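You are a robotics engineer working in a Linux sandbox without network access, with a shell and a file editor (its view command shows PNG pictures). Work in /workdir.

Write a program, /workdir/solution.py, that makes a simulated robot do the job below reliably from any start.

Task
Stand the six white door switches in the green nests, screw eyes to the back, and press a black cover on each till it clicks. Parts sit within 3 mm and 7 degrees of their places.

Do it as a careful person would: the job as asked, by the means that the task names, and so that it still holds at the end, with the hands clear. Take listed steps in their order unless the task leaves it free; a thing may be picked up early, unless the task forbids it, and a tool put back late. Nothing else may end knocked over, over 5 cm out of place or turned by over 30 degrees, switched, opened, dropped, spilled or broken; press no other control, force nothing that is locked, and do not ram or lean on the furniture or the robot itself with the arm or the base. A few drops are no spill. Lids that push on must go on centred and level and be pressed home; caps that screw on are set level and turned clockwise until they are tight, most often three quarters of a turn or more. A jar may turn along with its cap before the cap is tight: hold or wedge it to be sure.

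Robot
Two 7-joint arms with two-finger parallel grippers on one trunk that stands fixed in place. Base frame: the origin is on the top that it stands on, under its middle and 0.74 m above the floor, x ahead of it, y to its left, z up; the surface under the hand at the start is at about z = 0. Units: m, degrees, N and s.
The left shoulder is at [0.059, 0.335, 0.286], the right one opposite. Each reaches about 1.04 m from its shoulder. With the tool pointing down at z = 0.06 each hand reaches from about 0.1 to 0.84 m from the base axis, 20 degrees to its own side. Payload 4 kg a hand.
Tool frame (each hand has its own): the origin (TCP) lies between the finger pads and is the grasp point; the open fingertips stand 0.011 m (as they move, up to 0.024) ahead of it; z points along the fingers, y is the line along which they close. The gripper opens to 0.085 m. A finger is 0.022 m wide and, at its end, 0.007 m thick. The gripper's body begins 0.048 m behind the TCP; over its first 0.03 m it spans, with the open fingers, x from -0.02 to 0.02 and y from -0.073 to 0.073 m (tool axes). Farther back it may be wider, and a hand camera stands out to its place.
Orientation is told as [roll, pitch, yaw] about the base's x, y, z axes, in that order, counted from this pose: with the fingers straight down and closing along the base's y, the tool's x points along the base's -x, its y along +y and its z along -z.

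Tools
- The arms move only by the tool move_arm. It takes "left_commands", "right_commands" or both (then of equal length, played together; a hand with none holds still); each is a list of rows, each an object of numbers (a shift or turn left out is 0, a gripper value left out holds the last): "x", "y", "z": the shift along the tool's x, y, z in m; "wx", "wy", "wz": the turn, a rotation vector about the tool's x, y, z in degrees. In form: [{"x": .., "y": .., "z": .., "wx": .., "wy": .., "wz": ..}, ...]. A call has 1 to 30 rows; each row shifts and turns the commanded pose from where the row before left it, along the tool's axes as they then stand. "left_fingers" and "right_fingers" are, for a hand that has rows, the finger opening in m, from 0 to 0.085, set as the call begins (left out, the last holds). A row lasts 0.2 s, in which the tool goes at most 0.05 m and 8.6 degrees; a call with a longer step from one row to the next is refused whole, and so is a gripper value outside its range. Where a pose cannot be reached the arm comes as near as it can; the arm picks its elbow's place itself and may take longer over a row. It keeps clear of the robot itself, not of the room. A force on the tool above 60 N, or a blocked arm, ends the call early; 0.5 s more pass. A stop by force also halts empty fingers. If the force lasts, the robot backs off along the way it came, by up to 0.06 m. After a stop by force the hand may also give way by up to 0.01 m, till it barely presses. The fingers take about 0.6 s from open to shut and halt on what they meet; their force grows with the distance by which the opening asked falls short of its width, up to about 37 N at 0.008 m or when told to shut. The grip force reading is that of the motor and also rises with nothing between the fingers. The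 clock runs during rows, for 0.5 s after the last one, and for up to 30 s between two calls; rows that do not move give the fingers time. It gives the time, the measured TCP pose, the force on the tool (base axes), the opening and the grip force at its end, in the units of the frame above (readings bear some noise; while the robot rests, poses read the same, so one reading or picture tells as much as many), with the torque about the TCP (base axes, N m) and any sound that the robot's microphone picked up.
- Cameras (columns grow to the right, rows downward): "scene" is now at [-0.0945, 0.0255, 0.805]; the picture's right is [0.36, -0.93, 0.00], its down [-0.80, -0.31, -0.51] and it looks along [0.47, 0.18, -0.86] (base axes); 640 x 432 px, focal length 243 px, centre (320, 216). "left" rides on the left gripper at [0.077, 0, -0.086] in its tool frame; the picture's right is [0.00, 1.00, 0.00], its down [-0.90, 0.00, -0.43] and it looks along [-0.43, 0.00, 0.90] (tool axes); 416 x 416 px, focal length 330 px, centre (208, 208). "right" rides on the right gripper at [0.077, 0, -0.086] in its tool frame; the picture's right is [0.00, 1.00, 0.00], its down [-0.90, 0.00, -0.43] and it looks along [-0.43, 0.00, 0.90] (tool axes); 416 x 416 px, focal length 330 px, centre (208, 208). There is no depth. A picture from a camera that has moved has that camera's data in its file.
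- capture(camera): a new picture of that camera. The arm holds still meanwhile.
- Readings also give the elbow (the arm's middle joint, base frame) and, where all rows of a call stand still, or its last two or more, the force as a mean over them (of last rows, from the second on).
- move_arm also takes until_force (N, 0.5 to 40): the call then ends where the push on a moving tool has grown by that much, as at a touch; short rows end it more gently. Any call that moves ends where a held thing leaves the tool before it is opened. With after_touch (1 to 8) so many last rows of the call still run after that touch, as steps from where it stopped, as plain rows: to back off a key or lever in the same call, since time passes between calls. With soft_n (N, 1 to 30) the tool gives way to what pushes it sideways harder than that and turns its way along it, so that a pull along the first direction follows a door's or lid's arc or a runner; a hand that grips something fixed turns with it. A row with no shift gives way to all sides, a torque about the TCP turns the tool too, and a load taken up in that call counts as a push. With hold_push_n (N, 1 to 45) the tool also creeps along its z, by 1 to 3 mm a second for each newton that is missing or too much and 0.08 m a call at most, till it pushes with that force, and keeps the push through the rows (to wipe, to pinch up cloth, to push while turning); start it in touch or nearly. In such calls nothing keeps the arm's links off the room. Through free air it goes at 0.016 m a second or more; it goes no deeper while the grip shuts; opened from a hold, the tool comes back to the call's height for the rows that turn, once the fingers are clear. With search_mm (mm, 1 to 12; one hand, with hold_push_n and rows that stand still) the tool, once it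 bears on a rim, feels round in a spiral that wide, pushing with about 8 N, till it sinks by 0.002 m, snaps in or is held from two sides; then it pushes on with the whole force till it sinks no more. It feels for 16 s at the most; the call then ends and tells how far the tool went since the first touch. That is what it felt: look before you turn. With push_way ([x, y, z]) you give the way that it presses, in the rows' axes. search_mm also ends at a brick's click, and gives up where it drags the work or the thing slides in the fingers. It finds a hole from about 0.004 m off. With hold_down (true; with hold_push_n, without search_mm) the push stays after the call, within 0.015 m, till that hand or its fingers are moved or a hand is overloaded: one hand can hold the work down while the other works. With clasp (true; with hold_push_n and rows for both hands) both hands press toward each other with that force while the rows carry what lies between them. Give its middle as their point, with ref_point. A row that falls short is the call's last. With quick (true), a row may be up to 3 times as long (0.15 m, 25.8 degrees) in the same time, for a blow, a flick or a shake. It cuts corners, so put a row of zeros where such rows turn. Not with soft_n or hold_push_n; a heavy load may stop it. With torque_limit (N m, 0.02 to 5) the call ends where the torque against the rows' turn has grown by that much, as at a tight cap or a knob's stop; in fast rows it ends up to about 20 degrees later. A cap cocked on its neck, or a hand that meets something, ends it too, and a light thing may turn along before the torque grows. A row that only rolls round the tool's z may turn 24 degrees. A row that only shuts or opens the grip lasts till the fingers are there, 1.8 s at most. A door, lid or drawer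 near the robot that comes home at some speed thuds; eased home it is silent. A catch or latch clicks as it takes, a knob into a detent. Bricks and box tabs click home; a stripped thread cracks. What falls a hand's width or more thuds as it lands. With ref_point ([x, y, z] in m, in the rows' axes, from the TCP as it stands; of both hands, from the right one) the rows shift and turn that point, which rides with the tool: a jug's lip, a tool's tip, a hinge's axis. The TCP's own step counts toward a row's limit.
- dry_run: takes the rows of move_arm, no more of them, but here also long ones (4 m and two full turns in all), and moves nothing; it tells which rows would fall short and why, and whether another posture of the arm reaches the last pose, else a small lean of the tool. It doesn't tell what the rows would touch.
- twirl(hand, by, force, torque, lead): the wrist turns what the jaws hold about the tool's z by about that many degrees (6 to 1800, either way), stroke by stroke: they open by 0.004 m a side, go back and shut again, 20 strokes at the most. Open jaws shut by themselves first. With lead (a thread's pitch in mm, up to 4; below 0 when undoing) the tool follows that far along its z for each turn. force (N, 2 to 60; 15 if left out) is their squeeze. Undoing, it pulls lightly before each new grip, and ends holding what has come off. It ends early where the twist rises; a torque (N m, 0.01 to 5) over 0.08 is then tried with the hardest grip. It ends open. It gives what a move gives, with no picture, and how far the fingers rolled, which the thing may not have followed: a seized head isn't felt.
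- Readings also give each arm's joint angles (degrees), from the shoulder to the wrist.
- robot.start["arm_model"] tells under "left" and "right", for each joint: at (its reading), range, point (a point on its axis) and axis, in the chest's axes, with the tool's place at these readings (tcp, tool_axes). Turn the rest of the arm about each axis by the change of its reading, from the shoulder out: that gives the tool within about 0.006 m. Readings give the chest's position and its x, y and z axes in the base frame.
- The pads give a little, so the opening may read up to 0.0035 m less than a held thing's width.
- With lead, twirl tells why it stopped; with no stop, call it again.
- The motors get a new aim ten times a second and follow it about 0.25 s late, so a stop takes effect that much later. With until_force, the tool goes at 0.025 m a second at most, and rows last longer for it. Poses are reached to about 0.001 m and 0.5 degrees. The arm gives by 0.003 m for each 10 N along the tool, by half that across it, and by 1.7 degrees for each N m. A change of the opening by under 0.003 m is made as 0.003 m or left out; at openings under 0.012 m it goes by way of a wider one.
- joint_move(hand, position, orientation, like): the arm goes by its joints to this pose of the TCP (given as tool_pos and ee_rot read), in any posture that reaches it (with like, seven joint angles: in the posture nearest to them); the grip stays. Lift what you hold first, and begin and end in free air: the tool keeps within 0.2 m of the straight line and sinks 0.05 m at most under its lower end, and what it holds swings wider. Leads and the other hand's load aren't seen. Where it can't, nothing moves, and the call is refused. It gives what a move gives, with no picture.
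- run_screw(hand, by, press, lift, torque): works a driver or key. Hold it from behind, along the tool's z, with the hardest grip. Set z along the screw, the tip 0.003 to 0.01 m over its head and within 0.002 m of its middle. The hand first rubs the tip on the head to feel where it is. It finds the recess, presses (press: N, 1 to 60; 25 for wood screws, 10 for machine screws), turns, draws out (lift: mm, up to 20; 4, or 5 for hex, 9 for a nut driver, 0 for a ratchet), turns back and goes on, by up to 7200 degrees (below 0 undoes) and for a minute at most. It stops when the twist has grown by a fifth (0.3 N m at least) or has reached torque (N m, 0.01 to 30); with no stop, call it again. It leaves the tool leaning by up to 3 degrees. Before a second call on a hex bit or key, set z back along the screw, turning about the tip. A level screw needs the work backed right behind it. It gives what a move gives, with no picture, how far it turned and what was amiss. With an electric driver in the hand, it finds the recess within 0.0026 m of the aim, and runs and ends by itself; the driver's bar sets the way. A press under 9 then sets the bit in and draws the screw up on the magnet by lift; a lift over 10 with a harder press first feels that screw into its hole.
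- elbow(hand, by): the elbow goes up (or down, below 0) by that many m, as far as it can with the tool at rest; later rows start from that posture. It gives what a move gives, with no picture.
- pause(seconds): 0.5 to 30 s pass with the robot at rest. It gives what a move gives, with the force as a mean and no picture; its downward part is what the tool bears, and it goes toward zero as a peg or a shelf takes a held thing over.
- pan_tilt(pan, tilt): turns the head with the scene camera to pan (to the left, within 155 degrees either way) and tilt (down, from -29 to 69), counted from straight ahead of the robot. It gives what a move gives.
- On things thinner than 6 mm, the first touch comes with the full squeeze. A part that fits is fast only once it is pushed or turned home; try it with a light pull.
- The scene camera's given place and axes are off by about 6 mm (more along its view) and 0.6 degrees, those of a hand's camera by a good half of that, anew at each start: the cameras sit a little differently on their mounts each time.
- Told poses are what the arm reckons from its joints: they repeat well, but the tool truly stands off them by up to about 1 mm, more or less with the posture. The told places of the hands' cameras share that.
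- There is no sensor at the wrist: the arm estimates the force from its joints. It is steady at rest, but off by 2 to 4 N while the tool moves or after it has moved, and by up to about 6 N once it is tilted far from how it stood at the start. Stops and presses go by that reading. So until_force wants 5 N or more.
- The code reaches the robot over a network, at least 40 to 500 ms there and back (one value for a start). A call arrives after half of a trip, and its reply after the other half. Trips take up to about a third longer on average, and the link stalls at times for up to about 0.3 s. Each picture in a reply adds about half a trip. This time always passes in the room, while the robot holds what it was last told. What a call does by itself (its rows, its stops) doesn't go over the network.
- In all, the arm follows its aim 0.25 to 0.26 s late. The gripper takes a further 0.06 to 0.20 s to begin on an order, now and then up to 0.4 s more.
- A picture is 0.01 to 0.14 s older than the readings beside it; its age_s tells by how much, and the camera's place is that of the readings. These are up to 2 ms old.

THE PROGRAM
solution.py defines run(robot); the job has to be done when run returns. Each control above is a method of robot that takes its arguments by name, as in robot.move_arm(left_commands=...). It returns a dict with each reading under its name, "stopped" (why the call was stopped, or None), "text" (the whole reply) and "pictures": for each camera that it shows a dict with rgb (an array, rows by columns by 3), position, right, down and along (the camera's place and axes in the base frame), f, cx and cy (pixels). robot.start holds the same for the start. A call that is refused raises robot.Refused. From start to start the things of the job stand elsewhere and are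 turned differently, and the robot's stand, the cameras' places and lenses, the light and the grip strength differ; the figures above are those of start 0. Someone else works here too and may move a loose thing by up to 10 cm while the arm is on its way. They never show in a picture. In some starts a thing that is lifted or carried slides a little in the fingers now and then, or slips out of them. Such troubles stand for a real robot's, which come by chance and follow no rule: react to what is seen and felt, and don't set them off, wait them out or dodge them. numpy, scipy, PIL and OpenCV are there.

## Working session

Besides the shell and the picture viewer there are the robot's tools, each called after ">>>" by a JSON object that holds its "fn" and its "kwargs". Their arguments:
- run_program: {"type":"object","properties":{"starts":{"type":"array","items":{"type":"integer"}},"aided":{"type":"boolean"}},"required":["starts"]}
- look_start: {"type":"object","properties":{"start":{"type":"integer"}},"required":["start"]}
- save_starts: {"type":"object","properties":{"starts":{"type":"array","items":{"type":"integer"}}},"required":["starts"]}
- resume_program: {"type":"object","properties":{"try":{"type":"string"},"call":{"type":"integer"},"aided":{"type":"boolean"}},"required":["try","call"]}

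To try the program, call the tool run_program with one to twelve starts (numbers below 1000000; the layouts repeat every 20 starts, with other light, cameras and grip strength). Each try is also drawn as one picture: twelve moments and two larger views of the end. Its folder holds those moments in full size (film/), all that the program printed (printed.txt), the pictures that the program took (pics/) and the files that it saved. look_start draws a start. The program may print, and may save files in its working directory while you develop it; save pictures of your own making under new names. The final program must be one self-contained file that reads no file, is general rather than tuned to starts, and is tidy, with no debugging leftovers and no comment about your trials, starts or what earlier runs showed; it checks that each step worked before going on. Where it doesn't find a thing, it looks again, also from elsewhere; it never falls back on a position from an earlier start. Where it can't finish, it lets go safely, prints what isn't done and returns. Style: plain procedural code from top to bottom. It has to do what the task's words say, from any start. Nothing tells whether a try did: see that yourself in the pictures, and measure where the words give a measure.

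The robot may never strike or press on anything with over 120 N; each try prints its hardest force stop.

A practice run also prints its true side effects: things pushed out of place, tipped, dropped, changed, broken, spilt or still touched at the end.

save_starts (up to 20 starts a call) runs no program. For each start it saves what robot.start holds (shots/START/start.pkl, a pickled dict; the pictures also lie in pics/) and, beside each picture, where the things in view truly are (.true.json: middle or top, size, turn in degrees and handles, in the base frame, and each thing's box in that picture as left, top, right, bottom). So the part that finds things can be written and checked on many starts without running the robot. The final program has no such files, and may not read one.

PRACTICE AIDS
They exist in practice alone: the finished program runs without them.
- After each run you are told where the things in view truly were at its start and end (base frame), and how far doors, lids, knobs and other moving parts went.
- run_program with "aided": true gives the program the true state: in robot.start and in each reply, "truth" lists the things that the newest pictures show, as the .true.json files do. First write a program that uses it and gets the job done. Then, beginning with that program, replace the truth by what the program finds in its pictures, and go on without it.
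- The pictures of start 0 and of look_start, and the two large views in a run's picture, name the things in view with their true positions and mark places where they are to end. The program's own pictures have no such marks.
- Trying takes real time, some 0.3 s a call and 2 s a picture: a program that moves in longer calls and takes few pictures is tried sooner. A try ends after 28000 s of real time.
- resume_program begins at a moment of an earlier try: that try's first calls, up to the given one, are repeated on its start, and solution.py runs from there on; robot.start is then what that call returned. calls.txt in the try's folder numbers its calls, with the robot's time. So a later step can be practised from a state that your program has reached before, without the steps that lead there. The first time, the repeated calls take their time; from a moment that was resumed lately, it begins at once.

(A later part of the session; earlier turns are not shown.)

```bash
cd /workdir && cat src/2_vision.py
```

```text
# ---------------------------------------------------------------- fitting shapes to pictures

def picture(shot, hand, tool, opening):
    """A picture with its brightness evened out, the pixels that aren't blue bench, and the edges by direction."""
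    rgb = cv2.GaussianBlur(shot["rgb"].astype(np.float32), (0, 0), 0.5)
    red, green, blue = np.moveaxis(cv2.GaussianBlur(rgb, (0, 0), 0.7), 2, 0)
    tint = (blue - red) / (blue + red + 10)
    bluish = (tint > 0.6 * np.percentile(tint, 95)) & (blue > green) & (blue > 0.6 * np.percentile(blue, 90))
    bench_tint, bench_blue = (np.median(tint[bluish]), np.median(blue[bluish])) if bluish.any() else (1.0, 255.0)
    other = np.maximum((0.8 - tint / bench_tint) / 0.4, (0.55 - blue / bench_blue) / 0.25)
    greens = green > 1.06 * np.maximum(red, blue) + 2
    rgb *= 200 / bench_blue
    soft = cv2.GaussianBlur(np.sqrt(rgb + 8), (0, 0), 0.6)
    lines = cv2.Canny(np.clip(soft * 12, 0, 255).astype(np.uint8), 18, 30, L2gradient=True) > 0
    return Record(hand=hand, tool=tool, opening=opening, camera=tool @ job.mount[hand], rgb=rgb, greens=greens,
                  other=(other > 0.5) | greens, edges=edge_maps(soft), lines=lines, size=np.array(blue.shape[::-1]),
                  focal=shot["f"], centre=np.array([shot["cx"], shot["cy"]]) - 0.5)


def edge_maps(soft):
    """How clearly each pixel lies on an edge, for eight directions of the edge's normal."""
    across, down = (cv2.Sobel(soft, cv2.CV_32F, *order, scale=1 / 8) for order in ((1, 0), (0, 1)))
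    slope = [length(across * math.cos(angle) + down * math.sin(angle)) for angle in np.arange(8) * math.pi / 8]
    return np.array([cv2.GaussianBlur(np.tanh(np.maximum(slope[i] - slope[i - 4], 0) / 0.5), (0, 0), 0.6) for i in range(8)])


def project(pic, points):
    """Pixels of points that are given in the camera's frame."""
    return points[..., :2] / np.maximum(points[..., 2:], 1) * pic.focal + pic.centre


def pixel_size(pic, place):
    return max(apply(inv(pic.camera), place)[2], 50) / pic.focal


def pixel_normals(pic, points, ways):
    along = unit(project(pic, points + 0.1 * ways) - project(pic, points))
    return np.stack([-along[..., 1], along[..., 0]], -1)


def on_level(pic, pixels, z):
    """Where the rays through pixels meet the height z."""
    flat = (np.asarray(pixels, float) - pic.centre) / pic.focal
    rays = np.concatenate([flat, np.ones_like(flat[..., :1])], -1) @ pic.camera[:3, :3].T
    return pic.camera[:3, 3] + rays * (z - pic.camera[2, 3]) / np.minimum(rays[..., 2:], -0.05)


def hidden(points, eye, shape):
    """Which points have a body of the shape between them and the eye."""
    behind = np.zeros(len(points), bool)
    for planes in shape.planes:
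        rate = (eye - points) @ planes[:, :3].T
        part = (planes[:, 3] - 0.1 - points @ planes[:, :3].T) / np.where(np.abs(rate) < 1e-9, 1e-9, rate)
        enter, leave = np.where(rate < 0, part, -np.inf).max(1), np.where(rate >= 0, part, np.inf).min(1)
        behind |= (enter < leave) & (leave > 0) & (enter < 1)
    return behind


def visible(pic, shape, pose, blockers):
    """The indices of the shape's edge points that the picture shows. A blocker is a shape and its pose."""
    eye = apply(inv(pose), pic.camera[:3, 3])
    sight = unit(eye - shape.points)
    first, second = ((sight * normal).sum(1) for normal in shape.normals)
    crease = (shape.normals[0] * shape.normals[1]).sum(1) < 0.8
    pixels = project(pic, apply(inv(pic.camera) @ pose, shape.points))
    index = np.flatnonzero(((first * second < 0) | crease & (np.maximum(first, second) > 0))
                           & (np.abs((sight * shape.ways).sum(1)) < 0.97)
                           & (pixels > 4).all(1) & (pixels < pic.size - 5).all(1))
    for other, place in [(shape, pose)] + blockers:
        index = index[~hidden(apply(inv(place) @ pose, shape.points[index]), apply(inv(place), pic.camera[:3, 3]), other)]
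    return index


def edge_score(pic, points, ways):
    """How well edge points in the camera's frame lie on edges of the picture, from 0 to 1."""
    normals = pixel_normals(pic, points, ways)
    direction = np.rint(np.arctan2(normals[..., 1], normals[..., 0]) * 8 / math.pi).astype(int) % 8
    pixels = np.clip(np.rint(project(pic, points)), 0, pic.size - 1).astype(int)
    return pic.edges[direction, pixels[..., 1], pixels[..., 0]].sum(-1) / max(points.shape[-2], 30)


def find_edges(pic, points, ways, reach):
    """For each point, the nearest clear edge within reach pixels along its normal: place, normal and weight."""
    pixels, normals = project(pic, points), pixel_normals(pic, points, ways)
    offsets = np.arange(-reach - 1.5, reach + 1.51, 0.5)
    profile = 0
    for aside in (-1, 0, 1):
        grid = ((pixels + aside * normals[:, ::-1] * (1, -1))[:, None] + offsets[:, None] * normals[:, None]).astype(np.float32)
        profile = profile + cv2.remap(pic.rgb, grid[..., 0], grid[..., 1], cv2.INTER_CUBIC, borderMode=cv2.BORDER_REPLICATE) / 3
    slope, offsets = length(profile[:, 3:] - profile[:, :-3]), (offsets[3:] + offsets[:-3]) / 2
    inner = slope[:, 1:-1]
    worth = np.sqrt(inner) * np.exp(-(offsets[1:-1] / reach) ** 2) * (inner >= slope[:, :-2]) * (inner > slope[:, 2:])
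    best = worth.argmax(1) + 1
    before, peak, after = (slope[np.arange(len(best)), best + k] for k in (-1, 0, 1))
    weights = np.clip((peak - 4) / 14, 0, 1) * (worth.max(1) > 0)
    offset = offsets[best] + np.clip(0.25 * (before - after) / np.minimum(before - 2 * peak + after, -1e-6), -0.5, 0.5)
    return pixels + offset[:, None] * normals, normals, weights


def refine(pics, shape, pose, pivot, spread, blockers, start=(0,) * 6, reaches=(4, 3, 2, 1.5)):
    """Pull a shape onto the edges of the pictures; gives its pose and its edge score.

    It shifts and turns in the pivot's frame, where spread says how uncertain the given pose is.
    """
    step, local, prior = np.array(start, float), inv(pivot) @ pose, np.diag(1 / np.square(spread))
    views = []
    for pic in pics:
        index = visible(pic, shape, pivot @ nudge(step) @ local, blockers(pic))
        if len(index) > 20:
            views.append((pic, inv(pic.camera) @ pivot, apply(local, shape.points[index]), shape.ways[index] @ local[:3, :3].T))

    def in_camera(to_camera, points, ways):
        whole = to_camera @ nudge(step)
        return apply(whole, points), ways @ whole[:3, :3].T

    for reach in reaches:
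        found = [find_edges(view[0], *in_camera(*view[1:]), reach) for view in views]
        for _ in range(3):
            normal_matrix, pull = prior.copy(), -prior @ step
            for (pic, to_camera, points, ways), (pixels, normals, weights) in zip(views, found):
                seen = in_camera(to_camera, points, ways)[0]
                miss = ((project(pic, seen) - pixels) * normals).sum(1)
                by_shift = np.c_[normals, -(normals * seen[:, :2]).sum(1) / seen[:, 2]] * pic.focal / seen[:, 2:]
                by_shift = by_shift @ to_camera[:3, :3]
                slopes = np.c_[by_shift, np.radians(np.cross(points @ nudge(step)[:3, :3].T, by_shift))]
                weighted = slopes.T * (0.7 * weights / (1 + (miss / (0.3 * reach)) ** 2) ** 2)
                normal_matrix, pull = normal_matrix + weighted @ slopes, pull - weighted @ miss
            step += np.linalg.solve(normal_matrix, pull)
    scores = []
    for pic, *edges in views:
        points, ways = in_camera(*edges)
        pixels, _, weights = find_edges(pic, points, ways, 2)
        scores.append((np.sqrt(weights) * np.exp(-(length(pixels - project(pic, points)) / 0.9) ** 2)).mean())
    return pivot @ nudge(step) @ local, float(np.mean(scores)) if scores else 0.0


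def search(pics, shape, pose, pivot, spread, blockers, grid, tries=3):
    """Like refine, but from the best of a grid of steps, which gives the values for each of the six freedoms."""
    steps, local = np.array(list(product(*grid)), float), inv(pivot) @ pose
    turns = Rotation.from_rotvec(steps[:, 3:], degrees=True).as_matrix().transpose(0, 2, 1)
    scores = np.zeros(len(steps))
    for pic in pics:
        index = visible(pic, shape, pose, blockers(pic))
        index = index[::len(index) // 100 + 1]
        to_camera = inv(pic.camera) @ pivot
        points = apply(to_camera, apply(local, shape.points[index]) @ turns + steps[:, None, :3])
        scores += edge_score(pic, points, shape.ways[index] @ local[:3, :3].T @ turns @ to_camera[:3, :3].T)
    fits = [refine(pics, shape, pose, pivot, spread, blockers)]
    for _ in range(tries):
        best = steps[scores.argmax()]
        fits.append(refine(pics, shape, pose, pivot, spread, blockers, best, (3, 2, 2, 1.5)))
        scores[length((steps - best) / spread) < 0.6] = 0
    return max(fits, key=lambda fit: fit[1])


def span(half, step):
    return np.arange(-half, half + 0.01, step)


def silhouette(pic, things, grow=0, corner=(0, 0), size=None):
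    """The pixels that things cover, each a shape and its pose, in the whole picture or in a window of it."""
    mask = np.zeros(tuple(pic.size if size is None else size)[::-1], np.uint8)
    for shape, pose in things:
        to_camera = inv(pic.camera) @ pose
        for corners in shape.corners:
            pixels = np.clip(project(pic, apply(to_camera, corners)) - corner, -2e4, 2e4)
            cv2.fillConvexPoly(mask, cv2.convexHull(np.rint(pixels * 8).astype(np.int32)), 1, shift=3)
    return grown(mask, grow)


def grown(mask, by):
    return cv2.dilate(mask.astype(np.uint8), disc(by)) > 0


def disc(radius):
    return cv2.getStructuringElement(cv2.MORPH_ELLIPSE, (2 * radius + 1,) * 2)


# ---------------------------------------------------------------- the map of the bench

CELL = 2.0
MAP_CORNER = np.array([-300.0, -900.0])
MAP_SIZE = (900, 600)
TALLEST = 280.0


def cells(points):
    """Column and row in the map; columns run along x."""
    return np.clip((points[..., :2] - MAP_CORNER) / CELL, 0, np.array(MAP_SIZE[::-1]) - 1).astype(np.int32)


def map_warp(pic, z):
    """The homography from the picture to the map, for things at the height z."""
    box = np.array([[0, 0], [1, 0], [1, 1], [0, 1]]) * 100.0 + pic.centre - 50
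    places = (on_level(pic, box, z)[:, :2] - MAP_CORNER) / CELL - 0.5
    return cv2.getPerspectiveTransform(box.astype(np.float32), places.astype(np.float32))


def from_above(pic, mask, z=0.0):
    return cv2.warpPerspective(mask.astype(np.float32), map_warp(pic, z), MAP_SIZE[::-1])


def clutter_pixels(pic):
    """Where the picture shows things that have nothing to do with the job."""
    clutter = job.clutter.astype(np.uint8)
    return np.any([cv2.warpPerspective(clutter, inv(map_warp(pic, z)), tuple(pic.size)) for z in (0, 15, 30)], 0)


def large_regions(mask, area):
    _, labels, stats, _ = cv2.connectedComponentsWithStats(mask.astype(np.uint8))
    return mask & (stats[:, cv2.CC_STAT_AREA] > area)[labels]


def height_map(without=(), margin=1):
    """How high things stand on the bench. Large unknown regions count as boards that rise towards the back."""
    taken = cv2.morphologyEx((~job.free).astype(np.uint8), cv2.MORPH_OPEN, disc(2)) > 0
    bench = np.flatnonzero(job.free.sum(0) > 100)
    if len(bench):
        taken[:, :bench[0] + 5] = False  # open air before the bench's front edge
    large = large_regions(taken, 6000 / CELL ** 2)
    column = np.arange(MAP_SIZE[1])
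    depth = (column - np.maximum.accumulate(np.where(large, -MAP_SIZE[1], column), axis=1)) * CELL
    heights = cv2.dilate(np.where(large, np.minimum(15 + 2.75 * depth, TALLEST), 30 * taken).astype(np.float32), disc(2))
    bodies = [apply(pose, corners) for shape, pose in fixed_things(without) + loose_things(without) for corners in shape.corners]
    bodies += [at_height(arc(*shoulder[:2], 50), 400) for shoulder in SHOULDER.values()] + [at_height(arc(0, 0, 40), 800)]
    known = np.zeros(MAP_SIZE, np.float32)
    for body in sorted(bodies, key=lambda body: body[:, 2].max()):
        cv2.fillConvexPoly(known, cv2.convexHull(cells(body)), float(body[:, 2].max()))
    return np.maximum(heights, cv2.dilate(known, disc(margin)))


def room(heights, points, pose):
    """The least height of the tool's points over what is below them."""
    placed = apply(pose, points)
    column, row = cells(placed).T
    return (placed[:, 2] - heights[row, column]).min()


# ---------------------------------------------------------------- finding things

SURE, LIKELY, FAINT = 0.55, 0.42, 0.25  # scores of a loose part's fit


def except_for(parts, without):
    return [part for part in parts if not any(part is other for other in without)]


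def fixed_things(without=()):
    if job.fixture is None:
        return []
    return [(FIXTURE, job.fixture)] + [(part.kind.shape, job.fixture @ part.pose) for part in except_for(sum(job.fitted, []), without)]


def loose_things(without=()):
    return [(part.kind.shape, part.pose) for part in except_for(job.loose, without)]


def hand_things(pic):
    held = [(job.held.kind.shape, pic.tool @ job.held.pose)] if job.held else []
    return [(fingers_shape(round(pic.opening)), pic.tool)] + held


def calibrate(pics):
    """Find where a camera truly sits on its hand, from the pads in pictures at different openings."""
    hand, mounts = pics[0].hand, []
    for pic in pics:
        pic.camera = MOUNT
        pose, score = search([pic], pads_shape(pic.opening), np.eye(4), MOUNT, (3, 3, 6, 0.35, 0.35, 0.35), lambda _: [],
                             (span(8, 0.5), span(8, 0.5), span(15, 1.5), [0], [0], [0]))
        mounts.append((gap(MOUNT, inv(pose) @ MOUNT), score))
        note("calibrate", hand, pic.opening, mounts[-1][0].round(2), round(score, 2))  #D
    if min(score for _, score in mounts) > 0.4 and length(np.ptp([step[:3] for step, _ in mounts], axis=0)) < 1.5:
        job.mount[hand] = MOUNT @ nudge(np.mean([step for step, _ in mounts], 0))
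        job.calibrated.add(hand)


def find_fixture(pics):
    """Find the pattern of the six green nests, then fit the fixture's shape there."""
    best = (0.35, None, None)
    for pic in pics:
        greens = from_above(pic, pic.greens, 22)
        for yaw in span(40, 5):
            pattern = np.zeros((131, 131), np.float32)
            for outline, value in [(at_height(PLATE, 0), -1)] + [(apply(nest, at_height(rect(-19, 31, 13), 0)), 1) for nest in NESTS]:
                cv2.fillConvexPoly(pattern, np.rint((outline @ turn(z=yaw).T)[:, :2] / CELL + 65).astype(np.int32), value)
            pattern /= np.where(pattern > 0, (pattern > 0).sum(), (pattern < 0).sum())
            _, score, _, corner = cv2.minMaxLoc(cv2.matchTemplate(greens, pattern, cv2.TM_CCORR))
            if score > best[0]:
                best = (score, pic, frame((*(MAP_CORNER + (np.array(corner) + 65.5) * CELL), 0), turn(z=yaw)))
    score, pic, pose = best
    note("nest pattern", round(score, 2), pose)  #D
    if pic:
        pose, score = search([pic], FIXTURE, pose, pose, (6, 6, 0.5, 0.05, 0.05, 4), hand_things,
                             (span(9, 1.5), span(9, 1.5), [0], [0], [0], span(4, 1)))
        note("fixture", round(score, 2), pose)  #D
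        job.fixture = pose if score > 0.3 else None


def refit_fixture(pic):
    """Bring the fixture's pose into line with this picture; says whether it was seen."""
    blockers = hand_things(pic) + fixed_things()[1:]
    pose, score = search([pic], FIXTURE, job.fixture, job.fixture, (3, 3, 1.5, 0.15, 0.15, 1), lambda _: blockers,
                         (span(6, 0.5), span(6, 0.5), span(3, 1.5), [0], [0], span(1, 0.5)), tries=2)
    note("  refit fixture", round(score, 2), pose)  #D
    show(pic, FIXTURE, pose, blockers)  #D
    if score > 0.45:
        job.fixture = pose
    return score > 0.45


def middle(part):
    return apply(part.pose, part.kind.middle)


def resting(kind, axes, place, floor=0.0):
    """The pose of a part that lies on the floor with its middle over a place."""
    origin = np.asarray(place[:2]) - (axes @ kind.middle)[:2]
    return frame((*origin, floor - (kind.shape.hull @ axes[2]).min()), axes)


def settled(kind, pose):
    """The nearest pose in which a part rests on the bench."""
    up = max((rest[2] for rest in kind.rests), key=lambda up: up @ pose[2, :3])
    return resting(kind, (pose @ nudge(np.r_[0, 0, 0, swing(up, pose[2, :3])]))[:3, :3], apply(pose, kind.middle))


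def in_front(pic):
    """What may hide a loose part."""
    return hand_things(pic) + (fixed_things() if pic.stray else [])


def explained(pic, shape, pose, region):
    """The share of the picture's lines in a region that lie on edges of the shape."""
    points = apply(inv(pic.camera) @ pose, shape.points[visible(pic, shape, pose, in_front(pic))])
    lines = np.argwhere(pic.lines & region)[:, ::-1]
    if len(points) == 0 or len(lines) == 0:
        return 0.0
    return float((KDTree(project(pic, points)).query(lines)[0] < math.hypot(1.1, 0.5 * pic.focal / points[0, 2])).mean())


def coverage(pic, part):
    """How well a part fills a patch of the picture's evidence and explains the lines in it, from 0 to 1."""
    mask, margin = silhouette(pic, [(part.kind.shape, part.pose)]), round(2 / pixel_size(pic, middle(part)))
    inside, around = pic.evidence[mask], pic.evidence[grown(mask, 2 * margin + 2) & ~grown(mask, margin)]
    in_view = np.count_nonzero(inside) > 0.6 * max(len(inside), 30) and not (mask[[0, -1]].any() or mask[:, [0, -1]].any())
    if not (in_view and part.kind.shade[0] < np.median(pic.rgb[mask, 0]) < part.kind.shade[1]):
        return 0.0
    filled, spilt = (inside > 0).sum() / np.count_nonzero(inside), (around > 0).mean()
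    part.detail += [(round(explained(pic, part.kind.shape, part.pose, grown(mask, 3) & (pic.evidence != 0)), 2), round(float(filled), 2), round(float(spilt), 2))]  #D
    return filled * (1 - spilt) * explained(pic, part.kind.shape, part.pose, grown(mask, 3) & (pic.evidence != 0))


def fit_loose(pics, kind, pose):
    """Fit a loose part. In a single picture it is taken to rest on the bench; in several it is a stray, free in all ways."""
    stray = len(pics) > 1
    if stray:
        spread, grid = (4, 4, 4, 12, 12, 12), [span(2, 2)] * 3 + [span(12, 6)] * 3
    else:
        spread, grid = (4, 4, 0.7, 1, 1, 8), (span(5, 1), span(5, 1), [0], [0], [0], span(9, 3))
    pose, edges = search(pics, kind.shape, pose, frame(apply(pose, kind.middle)), spread, in_front, grid, tries=1)
    part = Record(kind=kind, pose=pose, seen=pics[0], stray=stray)
    part.detail = [round(edges, 2)]  #D
    part.score = math.sqrt(edges) * np.mean([coverage(pic, part) for pic in pics])
    part.detail += [round(apply(pose, kind.shape.hull)[:, 2].min(), 1)]  #D
    part.pose = pose if stray else settled(kind, pose)
    return part


def overlap(pic, kind, pose, shifts):
    """For each shift of a part, the evidence that it covers in the picture, in square mm."""
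    place = apply(pose, kind.middle)
    size, centre = pixel_size(pic, place), np.rint(project(pic, apply(inv(pic.camera), place)))
    offsets = np.rint(project(pic, apply(inv(pic.camera), place + shifts)) - centre).astype(int)
    half, play = math.ceil(36 / size), np.abs(offsets).max()
    window = cv2.getRectSubPix(pic.evidence, (2 * int(half + play) + 1,) * 2, tuple(centre))
    mask = silhouette(pic, [(kind.shape, pose)], 0, centre - half, (2 * half + 1,) * 2)
    return cv2.matchTemplate(window, mask.astype(np.float32), cv2.TM_CCORR)[offsets[:, 1] + play, offsets[:, 0] + play] * size ** 2


def recognise(pics, guesses, rise, tries):
    """The part that best explains the evidence. A guess is a kind and a rough pose; rise says how unsure its height is."""
    shifts, ranked = np.array(list(product(span(14, 1.5), span(14, 1.5), span(rise, 2)))), []
    for kind, pose in guesses:
        scores = sum(overlap(pic, kind, pose, shifts) for pic in pics)
        ranked.append((scores.max(), kind, frame(shifts[scores.argmax()]) @ pose))
    ranked.sort(key=lambda guess: -guess[0])
    return max((fit_loose(pics, kind, pose) for _, kind, pose in ranked[:tries]), key=lambda part: part.score)


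def patches(pic, z):
    """The patches of evidence that have about the size of a part, each as its place at the height z and its pixels."""
    solid_evidence = cv2.morphologyEx((pic.evidence > 0).astype(np.uint8), cv2.MORPH_OPEN, disc(2))
    count, labels, stats, _ = cv2.connectedComponentsWithStats(solid_evidence)
    for label in range(1, count):
        corner, extent, area = stats[label, :2], stats[label, 2:4], stats[label, 4]
        place = on_level(pic, corner + extent / 2, z)
        size, whole = pixel_size(pic, place), (corner > 0).all() and (corner + extent < pic.size).all()
        if whole and 250 < area * size ** 2 < 3500 and extent.max() * size < 120 and size < 1.6:
            yield place, labels == label


def weigh_pixels(pic, stray=None):
    """Mark each pixel as evidence: 1 for a thing, -1 for background, and 0 for what is hidden or already known.

    The fixture counts as known, unless a stray part of some kind is sought: that shows by being lighter or darker than the plate.
    """
    things, known, fixture = pic.other, silhouette(pic, hand_things(pic), 4), silhouette(pic, fixed_things(), 2)
    known |= things & clutter_pixels(pic) & ~silhouette(pic, loose_things(), 4)
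    if stray:
        shade = pic.rgb[..., 0] / np.median(np.r_[pic.rgb[fixture & ~pic.greens & ~known, 0], [110] * 100])
        things = things & ~pic.greens & (shade > np.where(fixture, 1.25, 0.6) if stray is SWITCH else shade < np.where(fixture, 0.62, 1))
        fitted = [(shape, pose) for shape, pose in fixed_things() if shape is stray.shape]
        loose = loose_things(without=[part for part in job.loose if part.score < SURE])
        known |= silhouette(pic, fitted + loose + [(BRIGHT_SPOTS, job.fixture)] * (stray is SWITCH), 2)
    else:
        known |= fixture
    pic.stray, pic.evidence = stray, np.where(known, 0, np.where(grown(things & ~known, 1), 1, -1)).astype(np.float32)


def take_stock(pic, usual_way_up=False):
    """Bring the list of loose parts and the map into line with a picture."""
    weigh_pixels(pic)
    job.free |= from_above(pic, (pic.evidence != 0) & ~pic.other | silhouette(pic, fixed_things(), 3)) > 0.5
    doubtful = []
    for part in list(job.loose):
        again = fit_loose([pic], part.kind, settled(part.kind, part.pose))
        inside = pic.evidence[silhouette(pic, [(part.kind.shape, part.pose)])]
        if again.score > SURE:
            accept(again)
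        elif len(inside) > 100 and (inside < 0).mean() > 0.6:
            job.loose = except_for(job.loose, [part])
            note("  gone", part.kind.name, part.pose)  #D
        elif not part.stray:
            doubtful.append(again)
    unknown = list(patches(pic, 8))
    for place, _ in unknown:
        guesses = [(kind, resting(kind, turn(z=yaw) @ rest, place)) for kind in (SWITCH, COVER)
                   for rest in (kind.rests[:1] if usual_way_up else kind.rests) for yaw in range(0, 360, 15)]
        doubtful.append(recognise([pic], guesses, rise=0, tries=12))
        if doubtful[-1].score <= LIKELY: note("  unknown", doubtful[-1].kind.name, round(doubtful[-1].score, 2), doubtful[-1].detail, doubtful[-1].pose)  #D
    for part in sorted(doubtful, key=lambda part: -part.score):
        if part.score > FAINT:
            accept(part)
    for _, patch in unknown:
        if not (silhouette(pic, loose_things()) & patch).any() and pic.evidence[grown(patch, 2)].all():
            job.free &= from_above(pic, patch) < 0.5


def accept(part):
    """List a part that has been seen. A doubtful fit doesn't replace a better one that says otherwise; a faint one can only confirm."""
    pic, rivals = part.seen, [other for other in job.loose if length(middle(other) - middle(part)) < 16]
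    for other in rivals:
        alike = other.kind is part.kind and close(other.pose, part.pose, 10, 15)
        if other.seen is pic or not alike and part.score < min(SURE, other.score):
            return
        part.score = max(part.score, alike * other.score)
    if part.score < LIKELY:
        return
    note("  see", part.kind.name, round(part.score, 2), part.detail, part.pose)  #D
    show(pic, part.kind.shape, part.pose, hand_things(pic))  #D
    job.loose = except_for(job.loose, rivals) + [part]
    mask = silhouette(pic, [(part.kind.shape, part.pose)], 2)
    job.free |= from_above(pic, grown(mask, 2)) > 0.5
    pic.evidence[mask] = 0


def find_stray(pics, kind, place):
    """The best fit of a part that lies any way up near a place, in pictures taken from several sides."""
    for pic in pics:
        weigh_pixels(pic, kind)
    turns = Rotation.random(1500, random_state=0).as_matrix()
    return recognise(pics, [(kind, frame(place - axes @ kind.middle, axes)) for axes in turns], rise=16, tries=30)


def find_in_hand(pic):
    """The pose of the held part in the tool frame, or None. It counts as having slid only if the picture clearly says so."""
    part = job.held
    pivot, blockers = pic.tool @ frame((0, 0, fingertip(part.grasp.width) - 4)), [(pads_shape(round(pic.opening, 1)), pic.tool)]
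    (near, near_score), (far, far_score) = (
        search([pic], part.kind.shape, pic.tool @ part.pose, pivot, (mm, 0.3, mm, 0.5, degrees, 0.5), lambda _: blockers, grid)
        for mm, degrees, grid in ((0.4, 0.5, (span(1, 0.5), [0], span(1, 0.5), [0], [0], [0])),
                                  (3, 5, (span(12, 1), [0], span(12, 1), [0], span(36, 3), [0]))))
    note("  in hand", *[(round(s, 2), gap(pivot, p @ inv(pic.tool @ part.pose) @ pivot).round(1)) for p, s in ((near, near_score), (far, far_score))], "SLID" * (far_score > near_score + 0.1))  #D
    if far_score > near_score + 0.1:
        near, part.pose = far, inv(pic.tool) @ far
    show(pic, part.kind.shape, near, blockers)  #D
    return inv(pic.tool) @ near if max(near_score, far_score) > 0.42 else None


def seat_pose(kind, nest):
    return job.fixture @ NESTS[nest] @ kind.seat


def nest_level(pic, nest):
    """How many parts a nest holds, going by its colour: green when empty, white for a switch and black for a cover."""
    top = silhouette(pic, [(NEST_TOP, job.fixture @ NESTS[nest])])
    top &= ~silhouette(pic, hand_things(pic) + loose_things(), 2)
    if top.sum() < 60:
        return None
    note("  level", nest, round(pic.greens[top].mean(), 2), round(np.median(pic.rgb[top, 0])), top.sum())  #D
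    return 0 if pic.greens[top].mean() > 0.3 else 1 if np.median(pic.rgb[top, 0]) > 120 else 2


def find_in_nest(pic, kind, nest):
    """The part, with its pose on the fixture, if the picture shows it seated in this nest."""
    seat = seat_pose(kind, nest)
    blockers = hand_things(pic) + fixed_things(without=job.fitted[nest])
    pose, score = refine([pic], kind.shape, seat, seat @ frame(kind.middle), (1.5, 1.5, 1.5, 3, 3, 3), lambda _: blockers,
                         reaches=(5, 3, 2, 1.5))
    note("  in nest", kind.name, nest, round(score, 2), gap(seat, pose).round(2))  #D
    show(pic, kind.shape, pose, blockers)  #D
    seated = score > 0.55 and close(seat, pose, 2.8, 5) and nest_level(pic, nest) == kind.level
    return Record(kind=kind, pose=inv(job.fixture) @ pose) if seated else None
```

```bash
cd /workdir && cat src/3_moves.py
```

```text
# ---------------------------------------------------------------- moving

def tool_pose(hand):
    return frame(np.array(job.reading[hand + "_tool_pos"]) * 1000, turn(*job.reading[hand + "_ee_rot"]) @ DOWN)


def grip_width(hand):
    return job.reading[hand + "_grip_width"] * 1000


def rows(start, path):
    steps = [gap(a, b) * (0.001, 0.001, 0.001, 1, 1, 1) for a, b in zip([start] + path, path)]
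    return [dict(zip(("x", "y", "z", "wx", "wy", "wz"), map(float, step))) for step in steps]


def move(hand, path, **options):
    """Play a list of poses; says whether it ran to its end."""
    for i in range(0, len(path), 30):
        part = path[i:i + 30]
        job.reading = job.robot.move_arm(**{hand + "_commands": rows(job.aim[hand], part)}, **options)
        job.heard += str(job.reading.get("heard", ""))
        note("    move", hand, len(part), options, part[-1], "err", (tool_pose(hand) - part[-1])[:3, 3].round(1), round(length(gap(part[-1], tool_pose(hand))[3:]), 1), "F", job.reading[hand + "_contact_force"], "w", round(grip_width(hand), 1), job.reading["stopped"], job.reading.get("heard", ""), quiet=not (job.reading["stopped"] or job.reading.get("heard") or not close(part[-1], tool_pose(hand), 1.5, 1)))  #D
        job.aim[hand] = tool_pose(hand) if job.reading["stopped"] else part[-1]
        if job.reading["stopped"]:
            return False
    return True


def line(start, end, stride=40.0):
    step = gap(start, end)
    count = max(1, math.ceil(length(step[:3]) / stride), math.ceil(length(step[3:]) / 8))
    return [start @ nudge(step * (i + 1) / count) for i in range(count)]


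def arrive(hand, path):
    """Follow a path through free air to its very end. The aim is kept in step with the readings."""
    goal = path[-1]
    for _ in range(3):
        if not move(hand, path + [goal]):
            return False
        miss = gap(goal, tool_pose(hand))
        if close(goal, tool_pose(hand), 1.5, 1):
            job.aim[hand] = goal @ nudge(0.3 * miss)
            return True
        job.aim[hand] = tool_pose(hand)
        if length(miss[:3]) > 25 or length(job.reading[hand + "_contact_force"]) > 10:
            break
        path = line(job.aim[hand], goal)
    return False


def go_straight(hand, goal):
    return arrive(hand, line(job.aim[hand], goal))


def feel_to(hand, goal, force=8, stride=5):
    """Go straight to a pose, but stop at a touch; says whether there was none."""
    return move(hand, line(job.aim[hand], goal, stride), until_force=force)


def set_fingers(hand, opening):
    if opening == 0 or abs(grip_width(hand) - opening) > 2:
        move(hand, [job.aim[hand]], **{hand + "_fingers": opening / 1000})


def polar(hand, pose):
    """The wrist's distance and bearing from the shoulder, the TCP's height, the tool's lean, and its roll from that bearing.

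    The wrist can't roll through the bearing itself, so paths are made in these terms, with the roll between 0 and 360.
    """
    x, y, _ = apply(pose, WRIST) - SHOULDER[hand]
    lean = swing(-UP, pose[:3, 2])
    upright = nudge(np.r_[0, 0, 0, -lean])[:3, :3] @ pose[:3, :3] @ DOWN
    bearing = math.degrees(math.atan2(y, x))
    roll = (math.degrees(math.atan2(upright[1, 0], upright[0, 0])) - bearing) % 360
    return np.array([math.hypot(x, y), bearing, pose[2, 3], lean[0], lean[1], roll])


def from_polar(hand, values):
    distance, bearing, z, lean_x, lean_y, roll = values
    axes = nudge(np.array([0, 0, 0, lean_x, lean_y, 0]))[:3, :3] @ turn(z=bearing + roll) @ DOWN
    place = SHOULDER[hand] + turn(z=bearing)[:, 0] * distance - axes @ WRIST
    return frame((place[0], place[1], z), axes)


def stretch(hand, pose):
    return length(apply(pose, WRIST) - SHOULDER[hand])


def in_reach(hand, pose):
    values = polar(hand, pose)
    return 255 < stretch(hand, pose) < 715 and values[0] > 170 and 12 < values[5] < 348


def sweep(hand, start, end, timing):
    """Poses between two sets of polar values. Timing gives for each value the part of the way over which it changes."""
    def pose_at(share):
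        return from_polar(hand, start + (end - start) * [np.interp(share, part, (0, 1)) for part in timing])

    shares = np.linspace(0, 1, 21)
    poses = [pose_at(share) for share in shares]
    steps = np.array([gap(a, b) for a, b in zip(poses, poses[1:])])
    effort = np.r_[0, np.cumsum(np.maximum(length(steps[:, :3]) / 36, length(steps[:, 3:]) / 7) + 1e-6)]
    return [pose_at(share) for share in np.interp(np.linspace(0, effort[-1], math.ceil(effort[-1]) + 1), effort, shares)]


def routes(hand, start, goal, points, heights):
    """Clear ways to a pose, the lowest and plainest first: each goes up, across and down."""
    first, last = polar(hand, start), polar(hand, goal)
    if start is job.aim[hand]:
        joints = job.reading[hand + "_joint angles"]
        first[5] += 360 * round((180 - SIDE[hand] * (joints[4] + joints[6]) - first[5]) / 360)
    farthest = max(730, stretch(hand, start) + 1)
    even, early, late = (0, 1), (0, 0.5), (0.5, 1)
    levels = [0] + [level for level in (100, 120, 145, 180, 240, 330) if level > min(start[2, 3], goal[2, 3])]
    for level, (out, around), turning in product(levels, ((even, even), (early, late), (late, early)), (even, early, late)):
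        first[2], last[2] = max(start[2, 3], level), max(goal[2, 3], level)
        across = sweep(hand, first, last, (out, around, out, turning, turning, turning))
        if (all(stretch(hand, pose) < farthest for pose in across)
                and all(room(heights, points, pose) > 10 for a, b in zip(across, across[1:]) for pose in line(a, b, 15))):
            legs = [(start, across[0]), None, (across[-1], goal)]
            yield [line(*leg) if leg else across[1:] for leg in legs if not (leg and close(*leg, 0.01, 0.01))]


def rehearse(hand, legs):
    """Ask the robot whether it can follow these legs."""
    stride = math.ceil(sum(map(len, legs)) / (30 - len(legs)))
    path = [pose for leg in legs for pose in leg[::-stride][::-1]]
    try:
        answer = job.robot.dry_run(**{hand + "_commands": rows(job.aim[hand], path)})
    except job.robot.Refused:
        return False
    if hand + " hand would fall short" in answer: note("    dry run", hand, len(path), str(answer[hand + " hand would fall short"])[:200])  #D
    return hand + " hand would fall short" not in answer


def carried_points(opening, kind=None, pose=None):
    points = hand_points(round(opening))
    return np.r_[points, apply(pose, kind.shape.hull)] if kind else points


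def travel(hand, goal):
    """Take a hand, with what it holds, over everything on the bench to a pose."""
    held = (job.held.kind, job.held.pose) if job.held else ()
    for legs in islice(routes(hand, job.aim[hand], goal, carried_points(grip_width(hand), *held), height_map()), 6):
        if rehearse(hand, legs):
            job.parked.discard(hand)
            return all(arrive(hand, leg) for leg in legs)
    return False


def park(hand):
    """Hold an arm up at its own side. There is a wall on the right, so that arm points straight ahead."""
    for distance, z, roll in product((380, 300), (340, 200), (180, polar(hand, job.aim[hand])[5])):
        if hand not in job.parked and travel(hand, from_polar(hand, (distance, PARKING[hand], z, 0, 0, roll))):
            job.parked.add(hand)
    if hand not in job.parked: note("park failed", hand)  #D


def make_way_for(hand):
    park("left" if hand == "right" else "right")


def unfold_wrist(hand):
    """Bring back a wrist that has bent over backwards. With the hand almost in line with the forearm, that is a short way."""
    make_way_for(hand)
    if not any(travel(hand, from_polar(hand, (330, -45 * SIDE[hand], 340, 0, 0, roll))) for roll in (90, 270)):
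        return
    start = job.aim[hand]
    wrist = frame(apply(start, WRIST))
    lift = swing(-UP, wrist[:3, 3] - np.array(job.reading[hand + "_elbow"]) * 1000)
    path = [wrist @ nudge(np.r_[0, 0, 0, lift * share]) @ inv(wrist) @ start for share in np.linspace(0, 0.88, 14)]
    if rehearse(hand, [path]) and arrive(hand, path):
        joints = job.reading[hand + "_joint angles"]
        note("UNFOLD", hand, joints)  #D
        with suppress(job.robot.Refused):
            job.reading = job.robot.joint_move(hand=hand, position=job.reading[hand + "_tool_pos"], orientation=job.reading[hand + "_ee_rot"],
                                               like=[*joints[:4], 0, 10, (joints[4] + joints[6] + 180) % 360 - 180])
        job.aim[hand] = tool_pose(hand)
        note("UNFOLD", hand, job.reading[hand + "_joint angles"], gap(path[-1], job.aim[hand]).round(1))  #D
        arrive(hand, path[-2::-1])
    note("UNFOLD", hand, job.reading[hand + "_joint angles"])  #D


def capture(hand):
    shot = job.robot.capture(camera=hand)["pictures"][hand]
    axes = Rotation.from_matrix(np.c_[shot["right"], shot["down"], shot["along"]]).as_matrix() @ MOUNT[:3, :3].T
    return picture(shot, hand, frame(tool_pose(hand)[:3, 3], axes), grip_width(hand))


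def view(target, distance, variant=0, hands=tuple(SIDE)):
    """Take a picture of a place on the bench from about straight above, with an empty hand. Variants look from other sides."""
    heights, options = height_map(), []
    for hand, yaw, lean in product(hands, range(0, 360, 30), (25, 10, -5)):
        axes = turn(y=lean, z=yaw) @ DOWN
        pose = frame(np.array([*target[:2], 0]) - axes @ apply(MOUNT, (0, 0, distance)), axes)
        if in_reach(hand, pose) and room(heights, hand_points(OPEN), pose) > 10:
            values, now = polar(hand, pose), polar(hand, job.aim[hand])
            cost = abs(lean - (10 if variant else 25)) * 15 + abs(values[0] - 450) * 0.5 + 100 * (hand in job.parked)
            options.append((cost + abs(abs(values[5] - now[5]) - (120 if variant else 0)) * 0.6, hand, pose))
    for _, hand, pose in sorted(options, key=lambda option: option[0])[:10]:
        make_way_for(hand)
        if travel(hand, pose):
            if hand not in job.calibrated:
                set_fingers(hand, 40)
                narrow = capture(hand)
                set_fingers(hand, OPEN)
                calibrate([narrow, capture(hand)])
            set_fingers(hand, OPEN)
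            return capture(hand)
    note("no view of", target)  #D
    return None
```

```bash
cd /workdir && head -c 29000 src/4_job.py
```

```text
# ---------------------------------------------------------------- the job

SURVEY = [(120, 520), (380, 430), (410, 150), (130, 170), (160, -110), (410, -110)]
APPROACH = 45
SKEWS = (turn(), turn(z=7), turn(z=-7), turn(x=5), turn(x=-5), turn(x=18), turn(x=-18))
BITES = ((0, 6), (7, 6), (-7, 6), (0, 2.5), (7, 3.5), (-7, 3.5), (9.5, 2), (-9.5, 2))
LEANS = (0, 15, -15, 30, -30, 42, -42, 50, -50, 58, -58)


def survey(variant=0):
    """Look over the whole bench ahead for the fixture and the parts. Once all are found, whatever else is there is clutter."""
    pics = [pic for pic in (view(spot, 440, variant) for spot in SURVEY) if pic]
    if job.fixture is None:
        find_fixture(pics)
    if job.fixture is not None:
        for pic in pics:
            take_stock(pic, usual_way_up=variant == 0)
        note("SURVEY", [(part.kind.name, round(part.score, 2)) for part in job.loose])  #D
        if not job.clutter.any() and all_found(SWITCH) and all_found(COVER):
            job.clutter = grown(~job.free & (sum(from_above(pic, pic.evidence > 0) for pic in pics) > 0.5), 2)


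def all_found(kind):
    parts = sum(job.fitted, [part for part in job.loose if part.score > SURE])
    return sum(part.kind is kind for part in parts) >= len(NESTS)


def view_near_fixture(place, distance, variant):
    pic = view(place, distance, variant)
    if pic:
        refit_fixture(pic)
    return pic


def seek_stray(kind, place):
    """Look for a part that lies on the fixture or leans on something: the likely patches round a place, each from three sides."""
    overview = view_near_fixture(place, 330, 0)
    if overview is None:
        return
    weigh_pixels(overview, kind)
    for spot in sorted((spot for spot, _ in patches(overview, 20)), key=lambda spot: length(spot - place))[:4]:
        pics = [pic for pic in (view_near_fixture(spot, 250, variant) for variant in (0, 1, 1)) if pic]
        part = find_stray(pics, kind, spot) if len(pics) > 1 else None
        note("  STRAY", spot.round(), part and (round(part.score, 2), part.detail, part.pose))  #D
        if part and part.score > FAINT:
            part.score = 1.0
            accept(part)
        if all_found(kind):
            break


def look_around(kind, place):
    """Look round a place, from farther off and from other sides, until all parts of a kind are accounted for."""
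    for variant, distance in ((0, 280), (1, 440), (1, 280)):
        pic = view(place, distance, variant)
        if pic:
            take_stock(pic)
            if all_found(kind):
                return
    seek_stray(kind, place)


def inspect():
    """Bring the list of what is in the nests into line with a picture. A cover counts only if it has been heard to click."""
    pic = view(job.fixture[:3, 3], 260)
    if pic and refit_fixture(pic):
        for nest, parts in enumerate(job.fitted):
            level = nest_level(pic, nest)
            if level is not None and level < len(parts):
                note("NEST LOST", nest, level)  #D
                del parts[level:]
            elif level == SWITCH.level and not parts:
                parts.extend(filter(None, [find_in_nest(pic, SWITCH, nest)]))
                note("ADOPTED", nest, len(parts))  #D


def open_nests(kind):
    return [nest for nest, parts in enumerate(job.fitted) if len(parts) == kind.level - 1]


def candidates(kind):
    """The surest loose parts nearest to the fixture, as many as are needed; the farthest to the left come first."""
    parts = [part for part in job.loose if part.kind is kind]
    parts.sort(key=lambda part: length(middle(part) - job.fixture[:3, 3]) + 1000 * max(0, SURE - part.score))
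    return sorted(parts[:len(open_nests(kind))], key=lambda part: -length(middle(part) - SHOULDER["right"]))


def hands_for(part):
    return sorted(SIDE, key=lambda hand: abs(length(middle(part)[:2] - SHOULDER[hand][:2]) - 450) + 150 * (hand in job.parked))


def can_hold(hand, pose, hold, heights):
    """Whether a hand has the reach and the room to grip or let go of a part at this pose."""
    tool = pose @ hold.pose
    return (tool[2, 2] < -0.5 and in_reach(hand, tool) and in_reach(hand, raised(tool, APPROACH))
            and all(room(heights, hand_points(round(opening)), tool) > 0.3 for opening in (hold.opening, hold.width)))


def looks_down(pose, hold):
    """Whether the hand's camera would see a part from above."""
    return (pose @ hold.pose @ MOUNT)[2, 2] < -0.64


def nests_for(kind, hand, hold, heights):
    return [nest for nest in open_nests(kind) if can_hold(hand, seat_pose(kind, nest), hold, heights)]


def fitting_plans(part, heights, around_nests):
    """Ways to take a part straight into a nest."""
    for hold, hand in product(part.kind.fitting, hands_for(part)):
        if looks_down(part.pose, hold) and can_hold(hand, part.pose, hold, heights):
            for nest in nests_for(part.kind, hand, hold, around_nests)[:3]:
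                yield Record(part=part, hand=hand, grasp=hold, nest=nest, target=seat_pose(part.kind, nest))


def clears_bench(pose, hold):
    tool = pose @ hold.pose
    return tool[2, 2] < -0.5 and all(apply(tool, hand_points(round(opening)))[:, 2].min() > 1.2 for opening in (hold.opening, hold.width))


def released(kind, axes, place=(0, 0)):
    return raised(resting(kind, axes, place), 2)


def shifting_grasps(kind, pose, skew):
    """Grasps of a part as it lies, the most upright first, in which nothing wider than the pinched faces is between the pads."""
    down = -pose[2, :3]
    for lean, play, (centre, axis, width), (slide, depth), side in product(LEANS, PLAYS, kind.pinches, BITES, (1, -1)):
        across = side * np.eye(3)[axis]
        level = unit(np.cross(across, down))
        axes = np.c_[level, across, np.cross(level, across)] @ turn(y=lean)
        tip = centre + axes @ (slide, 0, depth)
        x, y, z = ((kind.shape.points - tip) @ axes).T
        if abs(down[axis]) < 0.71 and (np.abs(y[(np.abs(x) < 12) & (z < 1)]) < width / 2 + 0.5).all():
            hold = grasp(tip, axes @ skew, width, play)
            if looks_down(pose, hold) and clears_bench(pose, hold):
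                yield hold


def onward_ways(kind, rest, around_nests):
    """Hands and grasps with which a part that lies this way up can go on: into a nest, or to the usual way up."""
    if rest is kind.rests[0]:
        return [(hand, hold) for hand, hold in product(SIDE, kind.fitting[:2]) if nests_for(kind, hand, hold, around_nests)]
    grasps = (hold for hold in shifting_grasps(kind, resting(kind, rest, (0, 0)), turn())
              if any(clears_bench(released(kind, release), hold) for release in kind.releases))
    return list(product(SIDE, islice(grasps, 2)))


def free_spots(part, rest, ways, heights):
    """Places on open bench, each with a turn, at which a part can be taken in one of the ways; the nearest to the fixture first."""
    clear = cv2.dilate(heights, disc(22)) < 1
    places = [apply(job.fixture, (x, y, 0)) for x, y in sorted(product(span(240, 30), span(330, 30)), key=length)]
    places = [place for place in places if clear[tuple(cells(place)[::-1])] and length(place - middle(part)) > 40]
    for place, yaw in product(places[:80:2], range(0, 360, 45)):
        if any(can_hold(hand, resting(part.kind, turn(z=yaw) @ rest, place), hold, heights) for hand, hold in ways):
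            yield place, yaw


def shifting_plans(part, heights, around_nests):
    """Ways to lay a part on open bench: the usual way up if possible, else part of the way there, and a stray even as it is."""
    kind, usual = part.kind, part.kind.rests[0]
    stages = [(usual, kind.releases)] + [(rest, [rest]) for rest in kind.rests[1:]] + [(usual, [part.pose[:3, :3]])] * part.stray
    for skew in SKEWS:
        takes = [(hand, hold) for hold, hand in product(shifting_grasps(kind, part.pose, skew), hands_for(part))
                 if can_hold(hand, part.pose, hold, heights)]
        for rest, releases in stages if takes else []:
            spots = cycle(free_spots(part, rest, onward_ways(kind, rest, around_nests), heights))
            for release, (hand, hold) in product(releases, takes):
                if clears_bench(released(kind, release), hold):
                    targets = (released(kind, turn(z=yaw) @ release, place) for place, yaw in islice(spots, 24))
                    for target in islice((pose for pose in targets if can_hold(hand, pose, hold, heights)), 1):
                        yield Record(part=part, hand=hand, grasp=hold, nest=None, target=target)


def gist(plan):
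    """What tells one plan from another when tries are counted."""
    where = tuple(np.rint(middle(plan.part) / 30)) if plan.nest is None else plan.nest
    return plan.hand, where, tuple(np.rint(10 * plan.grasp.pose[:3, 0]))


def workable(plan, heights):
    """Whether the whole way of a plan is clear and in reach."""
    hand, hold = plan.hand, plan.grasp
    take, put = plan.part.pose @ hold.pose, plan.target @ hold.pose
    over, load = raised(take, APPROACH), carried_points(hold.width, plan.part.kind, inv(hold.pose))
    fetch = next(routes(hand, job.aim[hand], over, carried_points(hold.opening), heights), None)
    bring = fetch and next(routes(hand, over, raised(put, APPROACH), load, heights), None)
    if not bring:
        return False
    make_way_for(hand)
    return rehearse(hand, fetch + [[take], [over]] + bring + [[put]])


def choose_plan(kind, tries):
    """The first workable plan that hasn't been tried twice: into a nest if possible, else to a better place. Strays come first."""
    around_nests = height_map(without=[parts[0] for parts in job.fitted if parts and kind is COVER])
    options = product(((fitting_plans, 1), (shifting_plans, 0)), candidates(kind))
    for (plans, margin), part in sorted(options, key=lambda option: not option[1].stray):
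        heights, spent = height_map([part], margin), tries.copy()
        for plan in islice((plan for plan in plans(part, heights, around_nests) if spent[gist(plan)] < 2), 40):
            if workable(plan, heights):
                note("PLAN", kind.name, plan.hand, "nest", plan.nest, "part", part.pose, "tool", part.pose @ plan.grasp.pose, "to", plan.target, plan.grasp.width, plan.grasp.opening, "lean", round(math.degrees(math.acos(-(part.pose @ plan.grasp.pose)[2, 2]))), round(math.degrees(math.acos(-(plan.target @ plan.grasp.pose)[2, 2]))))  #D
                return plan
            spent[gist(plan)] += 1
    return None


def lose_track_of(part):
    job.loose = except_for(job.loose, [part])
    look_around(part.kind, middle(part))


def holding(hand):
    return job.held is not None and grip_width(hand) > 4


def pick(plan):
    """Look at the part from just above, grip it and lift it; says whether it is in the hand."""
    hand, hold, planned = plan.hand, plan.grasp, plan.part
    if hand not in job.calibrated:
        view(middle(planned), 400, hands=[hand])
        return False
    set_fingers(hand, hold.opening)
    if not travel(hand, raised(planned.pose @ hold.pose, APPROACH)):
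        return False
    pic = capture(hand)
    take_stock(pic)
    part = next((part for part in job.loose if (part.seen is pic or part.stray) and length(middle(part) - middle(planned)) < 16), None)
    if part is None:
        note("not there")  #D
        lose_track_of(planned)
        return False
    if part.kind is not planned.kind or not close(part.pose, planned.pose, 10, 15):
        return False
    take = part.pose @ hold.pose
    if room(height_map([part], margin=0), hand_points(hold.opening), take) < -1:
        return False
    if go_straight(hand, take @ frame((0, 0, -22))) and feel_to(hand, take):
        set_fingers(hand, 0)
        note("  grip", round(grip_width(hand), 1), job.reading[hand + "_grasp_force"], "err", (tool_pose(hand) - take)[:3, 3].round(1))  #D
        if abs(grip_width(hand) - hold.width) < 3:
            job.loose = except_for(job.loose, [part])
            pose = inv(tool_pose(hand)) @ part.pose
            job.held = Record(kind=part.kind, hand=hand, grasp=hold, pose=inv(hold.pose), origin=part.pose)
            job.held.pose[[0, 2], 3] = pose[[0, 2], 3]
            go_straight(hand, raised(take, APPROACH))
            return True
        set_fingers(hand, hold.opening)
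    note("GRASP FAILED")  #D
    go_straight(hand, job.aim[hand] @ frame((0, 0, -APPROACH)))
    lose_track_of(part)
    return False


def let_go(hand):
    """Open the fingers and lift the hand clear."""
    set_fingers(hand, max(job.held.grasp.opening, round(grip_width(hand))))
    job.held = None
    go_straight(hand, raised(job.aim[hand], APPROACH))


def line_up(plan, shift):
    """Bring the held part over its target, going by a picture of both; gives the tool's pose at the target."""
    hand, kind = plan.hand, job.held.kind
    for _ in range(4):
        if not holding(hand):
            break
        pic = capture(hand)
        held = find_in_hand(pic)
        if held is None or not refit_fixture(pic):
            break
        put = seat_pose(kind, plan.nest) @ frame(shift) @ inv(held)
        over = raised(put, kind.hover)
        settled = close(pic.tool, over, 3.5, 2)
        if not (go_straight(hand, raised(over, max(0, job.aim[hand][2, 3] - over[2, 3] - 3))) and feel_to(hand, over)):
            break
        if settled:
            return put
    return None


def insert_switch(hand, put):
    """Lower the switch into its pocket; says whether it reached the bottom."""
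    feel_to(hand, raised(put, -2), stride=4)
    note("  insert", (tool_pose(hand) - put)[:3, 3].round(1), job.reading[hand + "_contact_force"])  #D
    return tool_pose(hand)[2, 3] - put[2, 3] < 3


def press_cover(hand, put):
    """Set the cover on its switch and press ever harder; says whether it clicked."""
    job.heard = ""
    feel_to(hand, raised(put, 2), stride=4)
    start = job.aim[hand]
    for depth in range(6, 28, 3):
        pressed = move(hand, line(job.aim[hand], raised(start, -depth), 1.5))
        note("  press", depth, (tool_pose(hand) - put)[:3, 3].round(1), job.reading[hand + "_contact_force"], job.heard)  #D
        height, push = tool_pose(hand)[2, 3] - put[2, 3], job.reading[hand + "_contact_force"][2]
        if not pressed or "snap" in job.heard or push > 34 or height > (3.2 if push > 16 else 5):
            break
    move(hand, line(job.aim[hand], raised(start, tool_pose(hand)[2, 3] - start[2, 3]), 5))
    return "snap" in job.heard


def fit(plan):
    """Bring the held part into its nest. After a miss it tries a little ahead and behind; says whether the part is home."""
    hand, kind = plan.hand, job.held.kind
    put = plan.target @ inv(job.held.pose)
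    if not travel(hand, raised(put, APPROACH)):
        return False
    feel_to(hand, raised(put, kind.hover + 2))
    for shift in (0, 1.5, -1.5, 3, -3):
        put = line_up(plan, (shift, 0, 0))
        if put is None:
            break
        if (insert_switch if kind is SWITCH else press_cover)(hand, put):
            return True
        go_straight(hand, raised(put, kind.hover))
    go_straight(hand, raised(job.aim[hand], APPROACH - kind.hover))
    return False


def lay_down(hand, pose):
    """Lower the held part onto the bench at this pose and let go; says whether it got there."""
    put = pose @ inv(job.held.pose)
    if not (holding(hand) and travel(hand, raised(put, APPROACH))):
        return False
    feel_to(hand, raised(put, -2), stride=4)
    let_go(hand)
    return True


def put_away(hand, pose):
    """Get rid of the held part: lay it at this pose on the bench, or else set it down on what is below the hand."""
    if not lay_down(hand, pose):
        note("LOST", holding(hand), tool_pose(hand))  #D
        if holding(hand):
            feel_to(hand, raised(job.aim[hand], -job.aim[hand][2, 3]))
        let_go(hand)


def deliver(plan):
    """Carry the held part to its target, or else back to where it lay, and see where it has ended."""
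    hand, kind, nest = plan.hand, job.held.kind, plan.nest
    if nest is not None and fit(plan):
        let_go(hand)
        pic = capture(hand)
        refit_fixture(pic)
        part = find_in_nest(pic, kind, nest)
        job.fitted[nest].append(part or Record(kind=kind, pose=NESTS[nest] @ kind.seat))
        if part is None:
            note("NOT SEATED")  #D
            inspect()
        return
    arrived = nest is None and lay_down(hand, plan.target)
    if not arrived:
        note("DELIVERY FAILED")  #D
        put_away(hand, plan.part.pose)
    place = tool_pose(hand)[:3, 3]
    if not arrived:
        inspect()
    look_around(kind, place)


def fit_all(kind):
    """Fit parts of one kind until no nest is open for them, or nothing more can be done."""
    searches, tries = 0, Counter()
    for _ in range(30):
        if not open_nests(kind):
            break
        for hand in SIDE:
            if job.reading[hand + "_joint angles"][5] < -15:
                unfold_wrist(hand)
        plan = choose_plan(kind, tries)
        if plan:
            tries[gist(plan)] += 1
            if pick(plan):
                deliver(plan)
        elif searches < 2:
            note("NO PLAN", [part.pose for part in candidates(kind)])  #D
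            searches, tries = searches + 1, Counter()
            survey(searches)
            for place in [job.fixture[:3, 3]] + [middle(part) for part in candidates(kind)]:
                look_around(kind, place)
        else:
            break


def assemble():
    """Find the fixture, fit the switches and then the covers, and check the result; what is amiss gets a second round."""
    for variant in range(3):
        if job.fixture is None:
            survey(variant)
    if job.fixture is None:
        print("The fixture with the green nests was not found.")
        return
    for _ in range(2):
        fit_all(SWITCH)
        fit_all(COVER)
        inspect()
        if all(len(parts) == COVER.level for parts in job.fitted):
            break


def run(robot):
    robot = debug_begin(robot)  #D
    vars(job).update(robot=robot, reading=robot.start, heard="", parked=set(), calibrated=set(), held=None, loose=[],
                     fixture=None, fitted=[[] for _ in NESTS], mount=dict.fromkeys(SIDE, MOUNT),
                     free=np.zeros(MAP_SIZE, bool), clutter=np.zeros(MAP_SIZE, bool))
    job.aim = {hand: tool_pose(hand) for hand in SIDE}
    try:
        assemble()
    except robot.Refused as refusal:
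        print("The robot refused a call:", refusal)
        if job.held:
            put_away(job.held.hand, job.held.origin)
    for hand in SIDE:
        park(hand)
    for kind in (SWITCH, COVER):
        missing = sum(len(parts) < kind.level for parts in job.fitted)
        print(f"Not done: {missing} of the six nests lack their {kind.name}." if missing else f"Every nest has its {kind.name}.")
```

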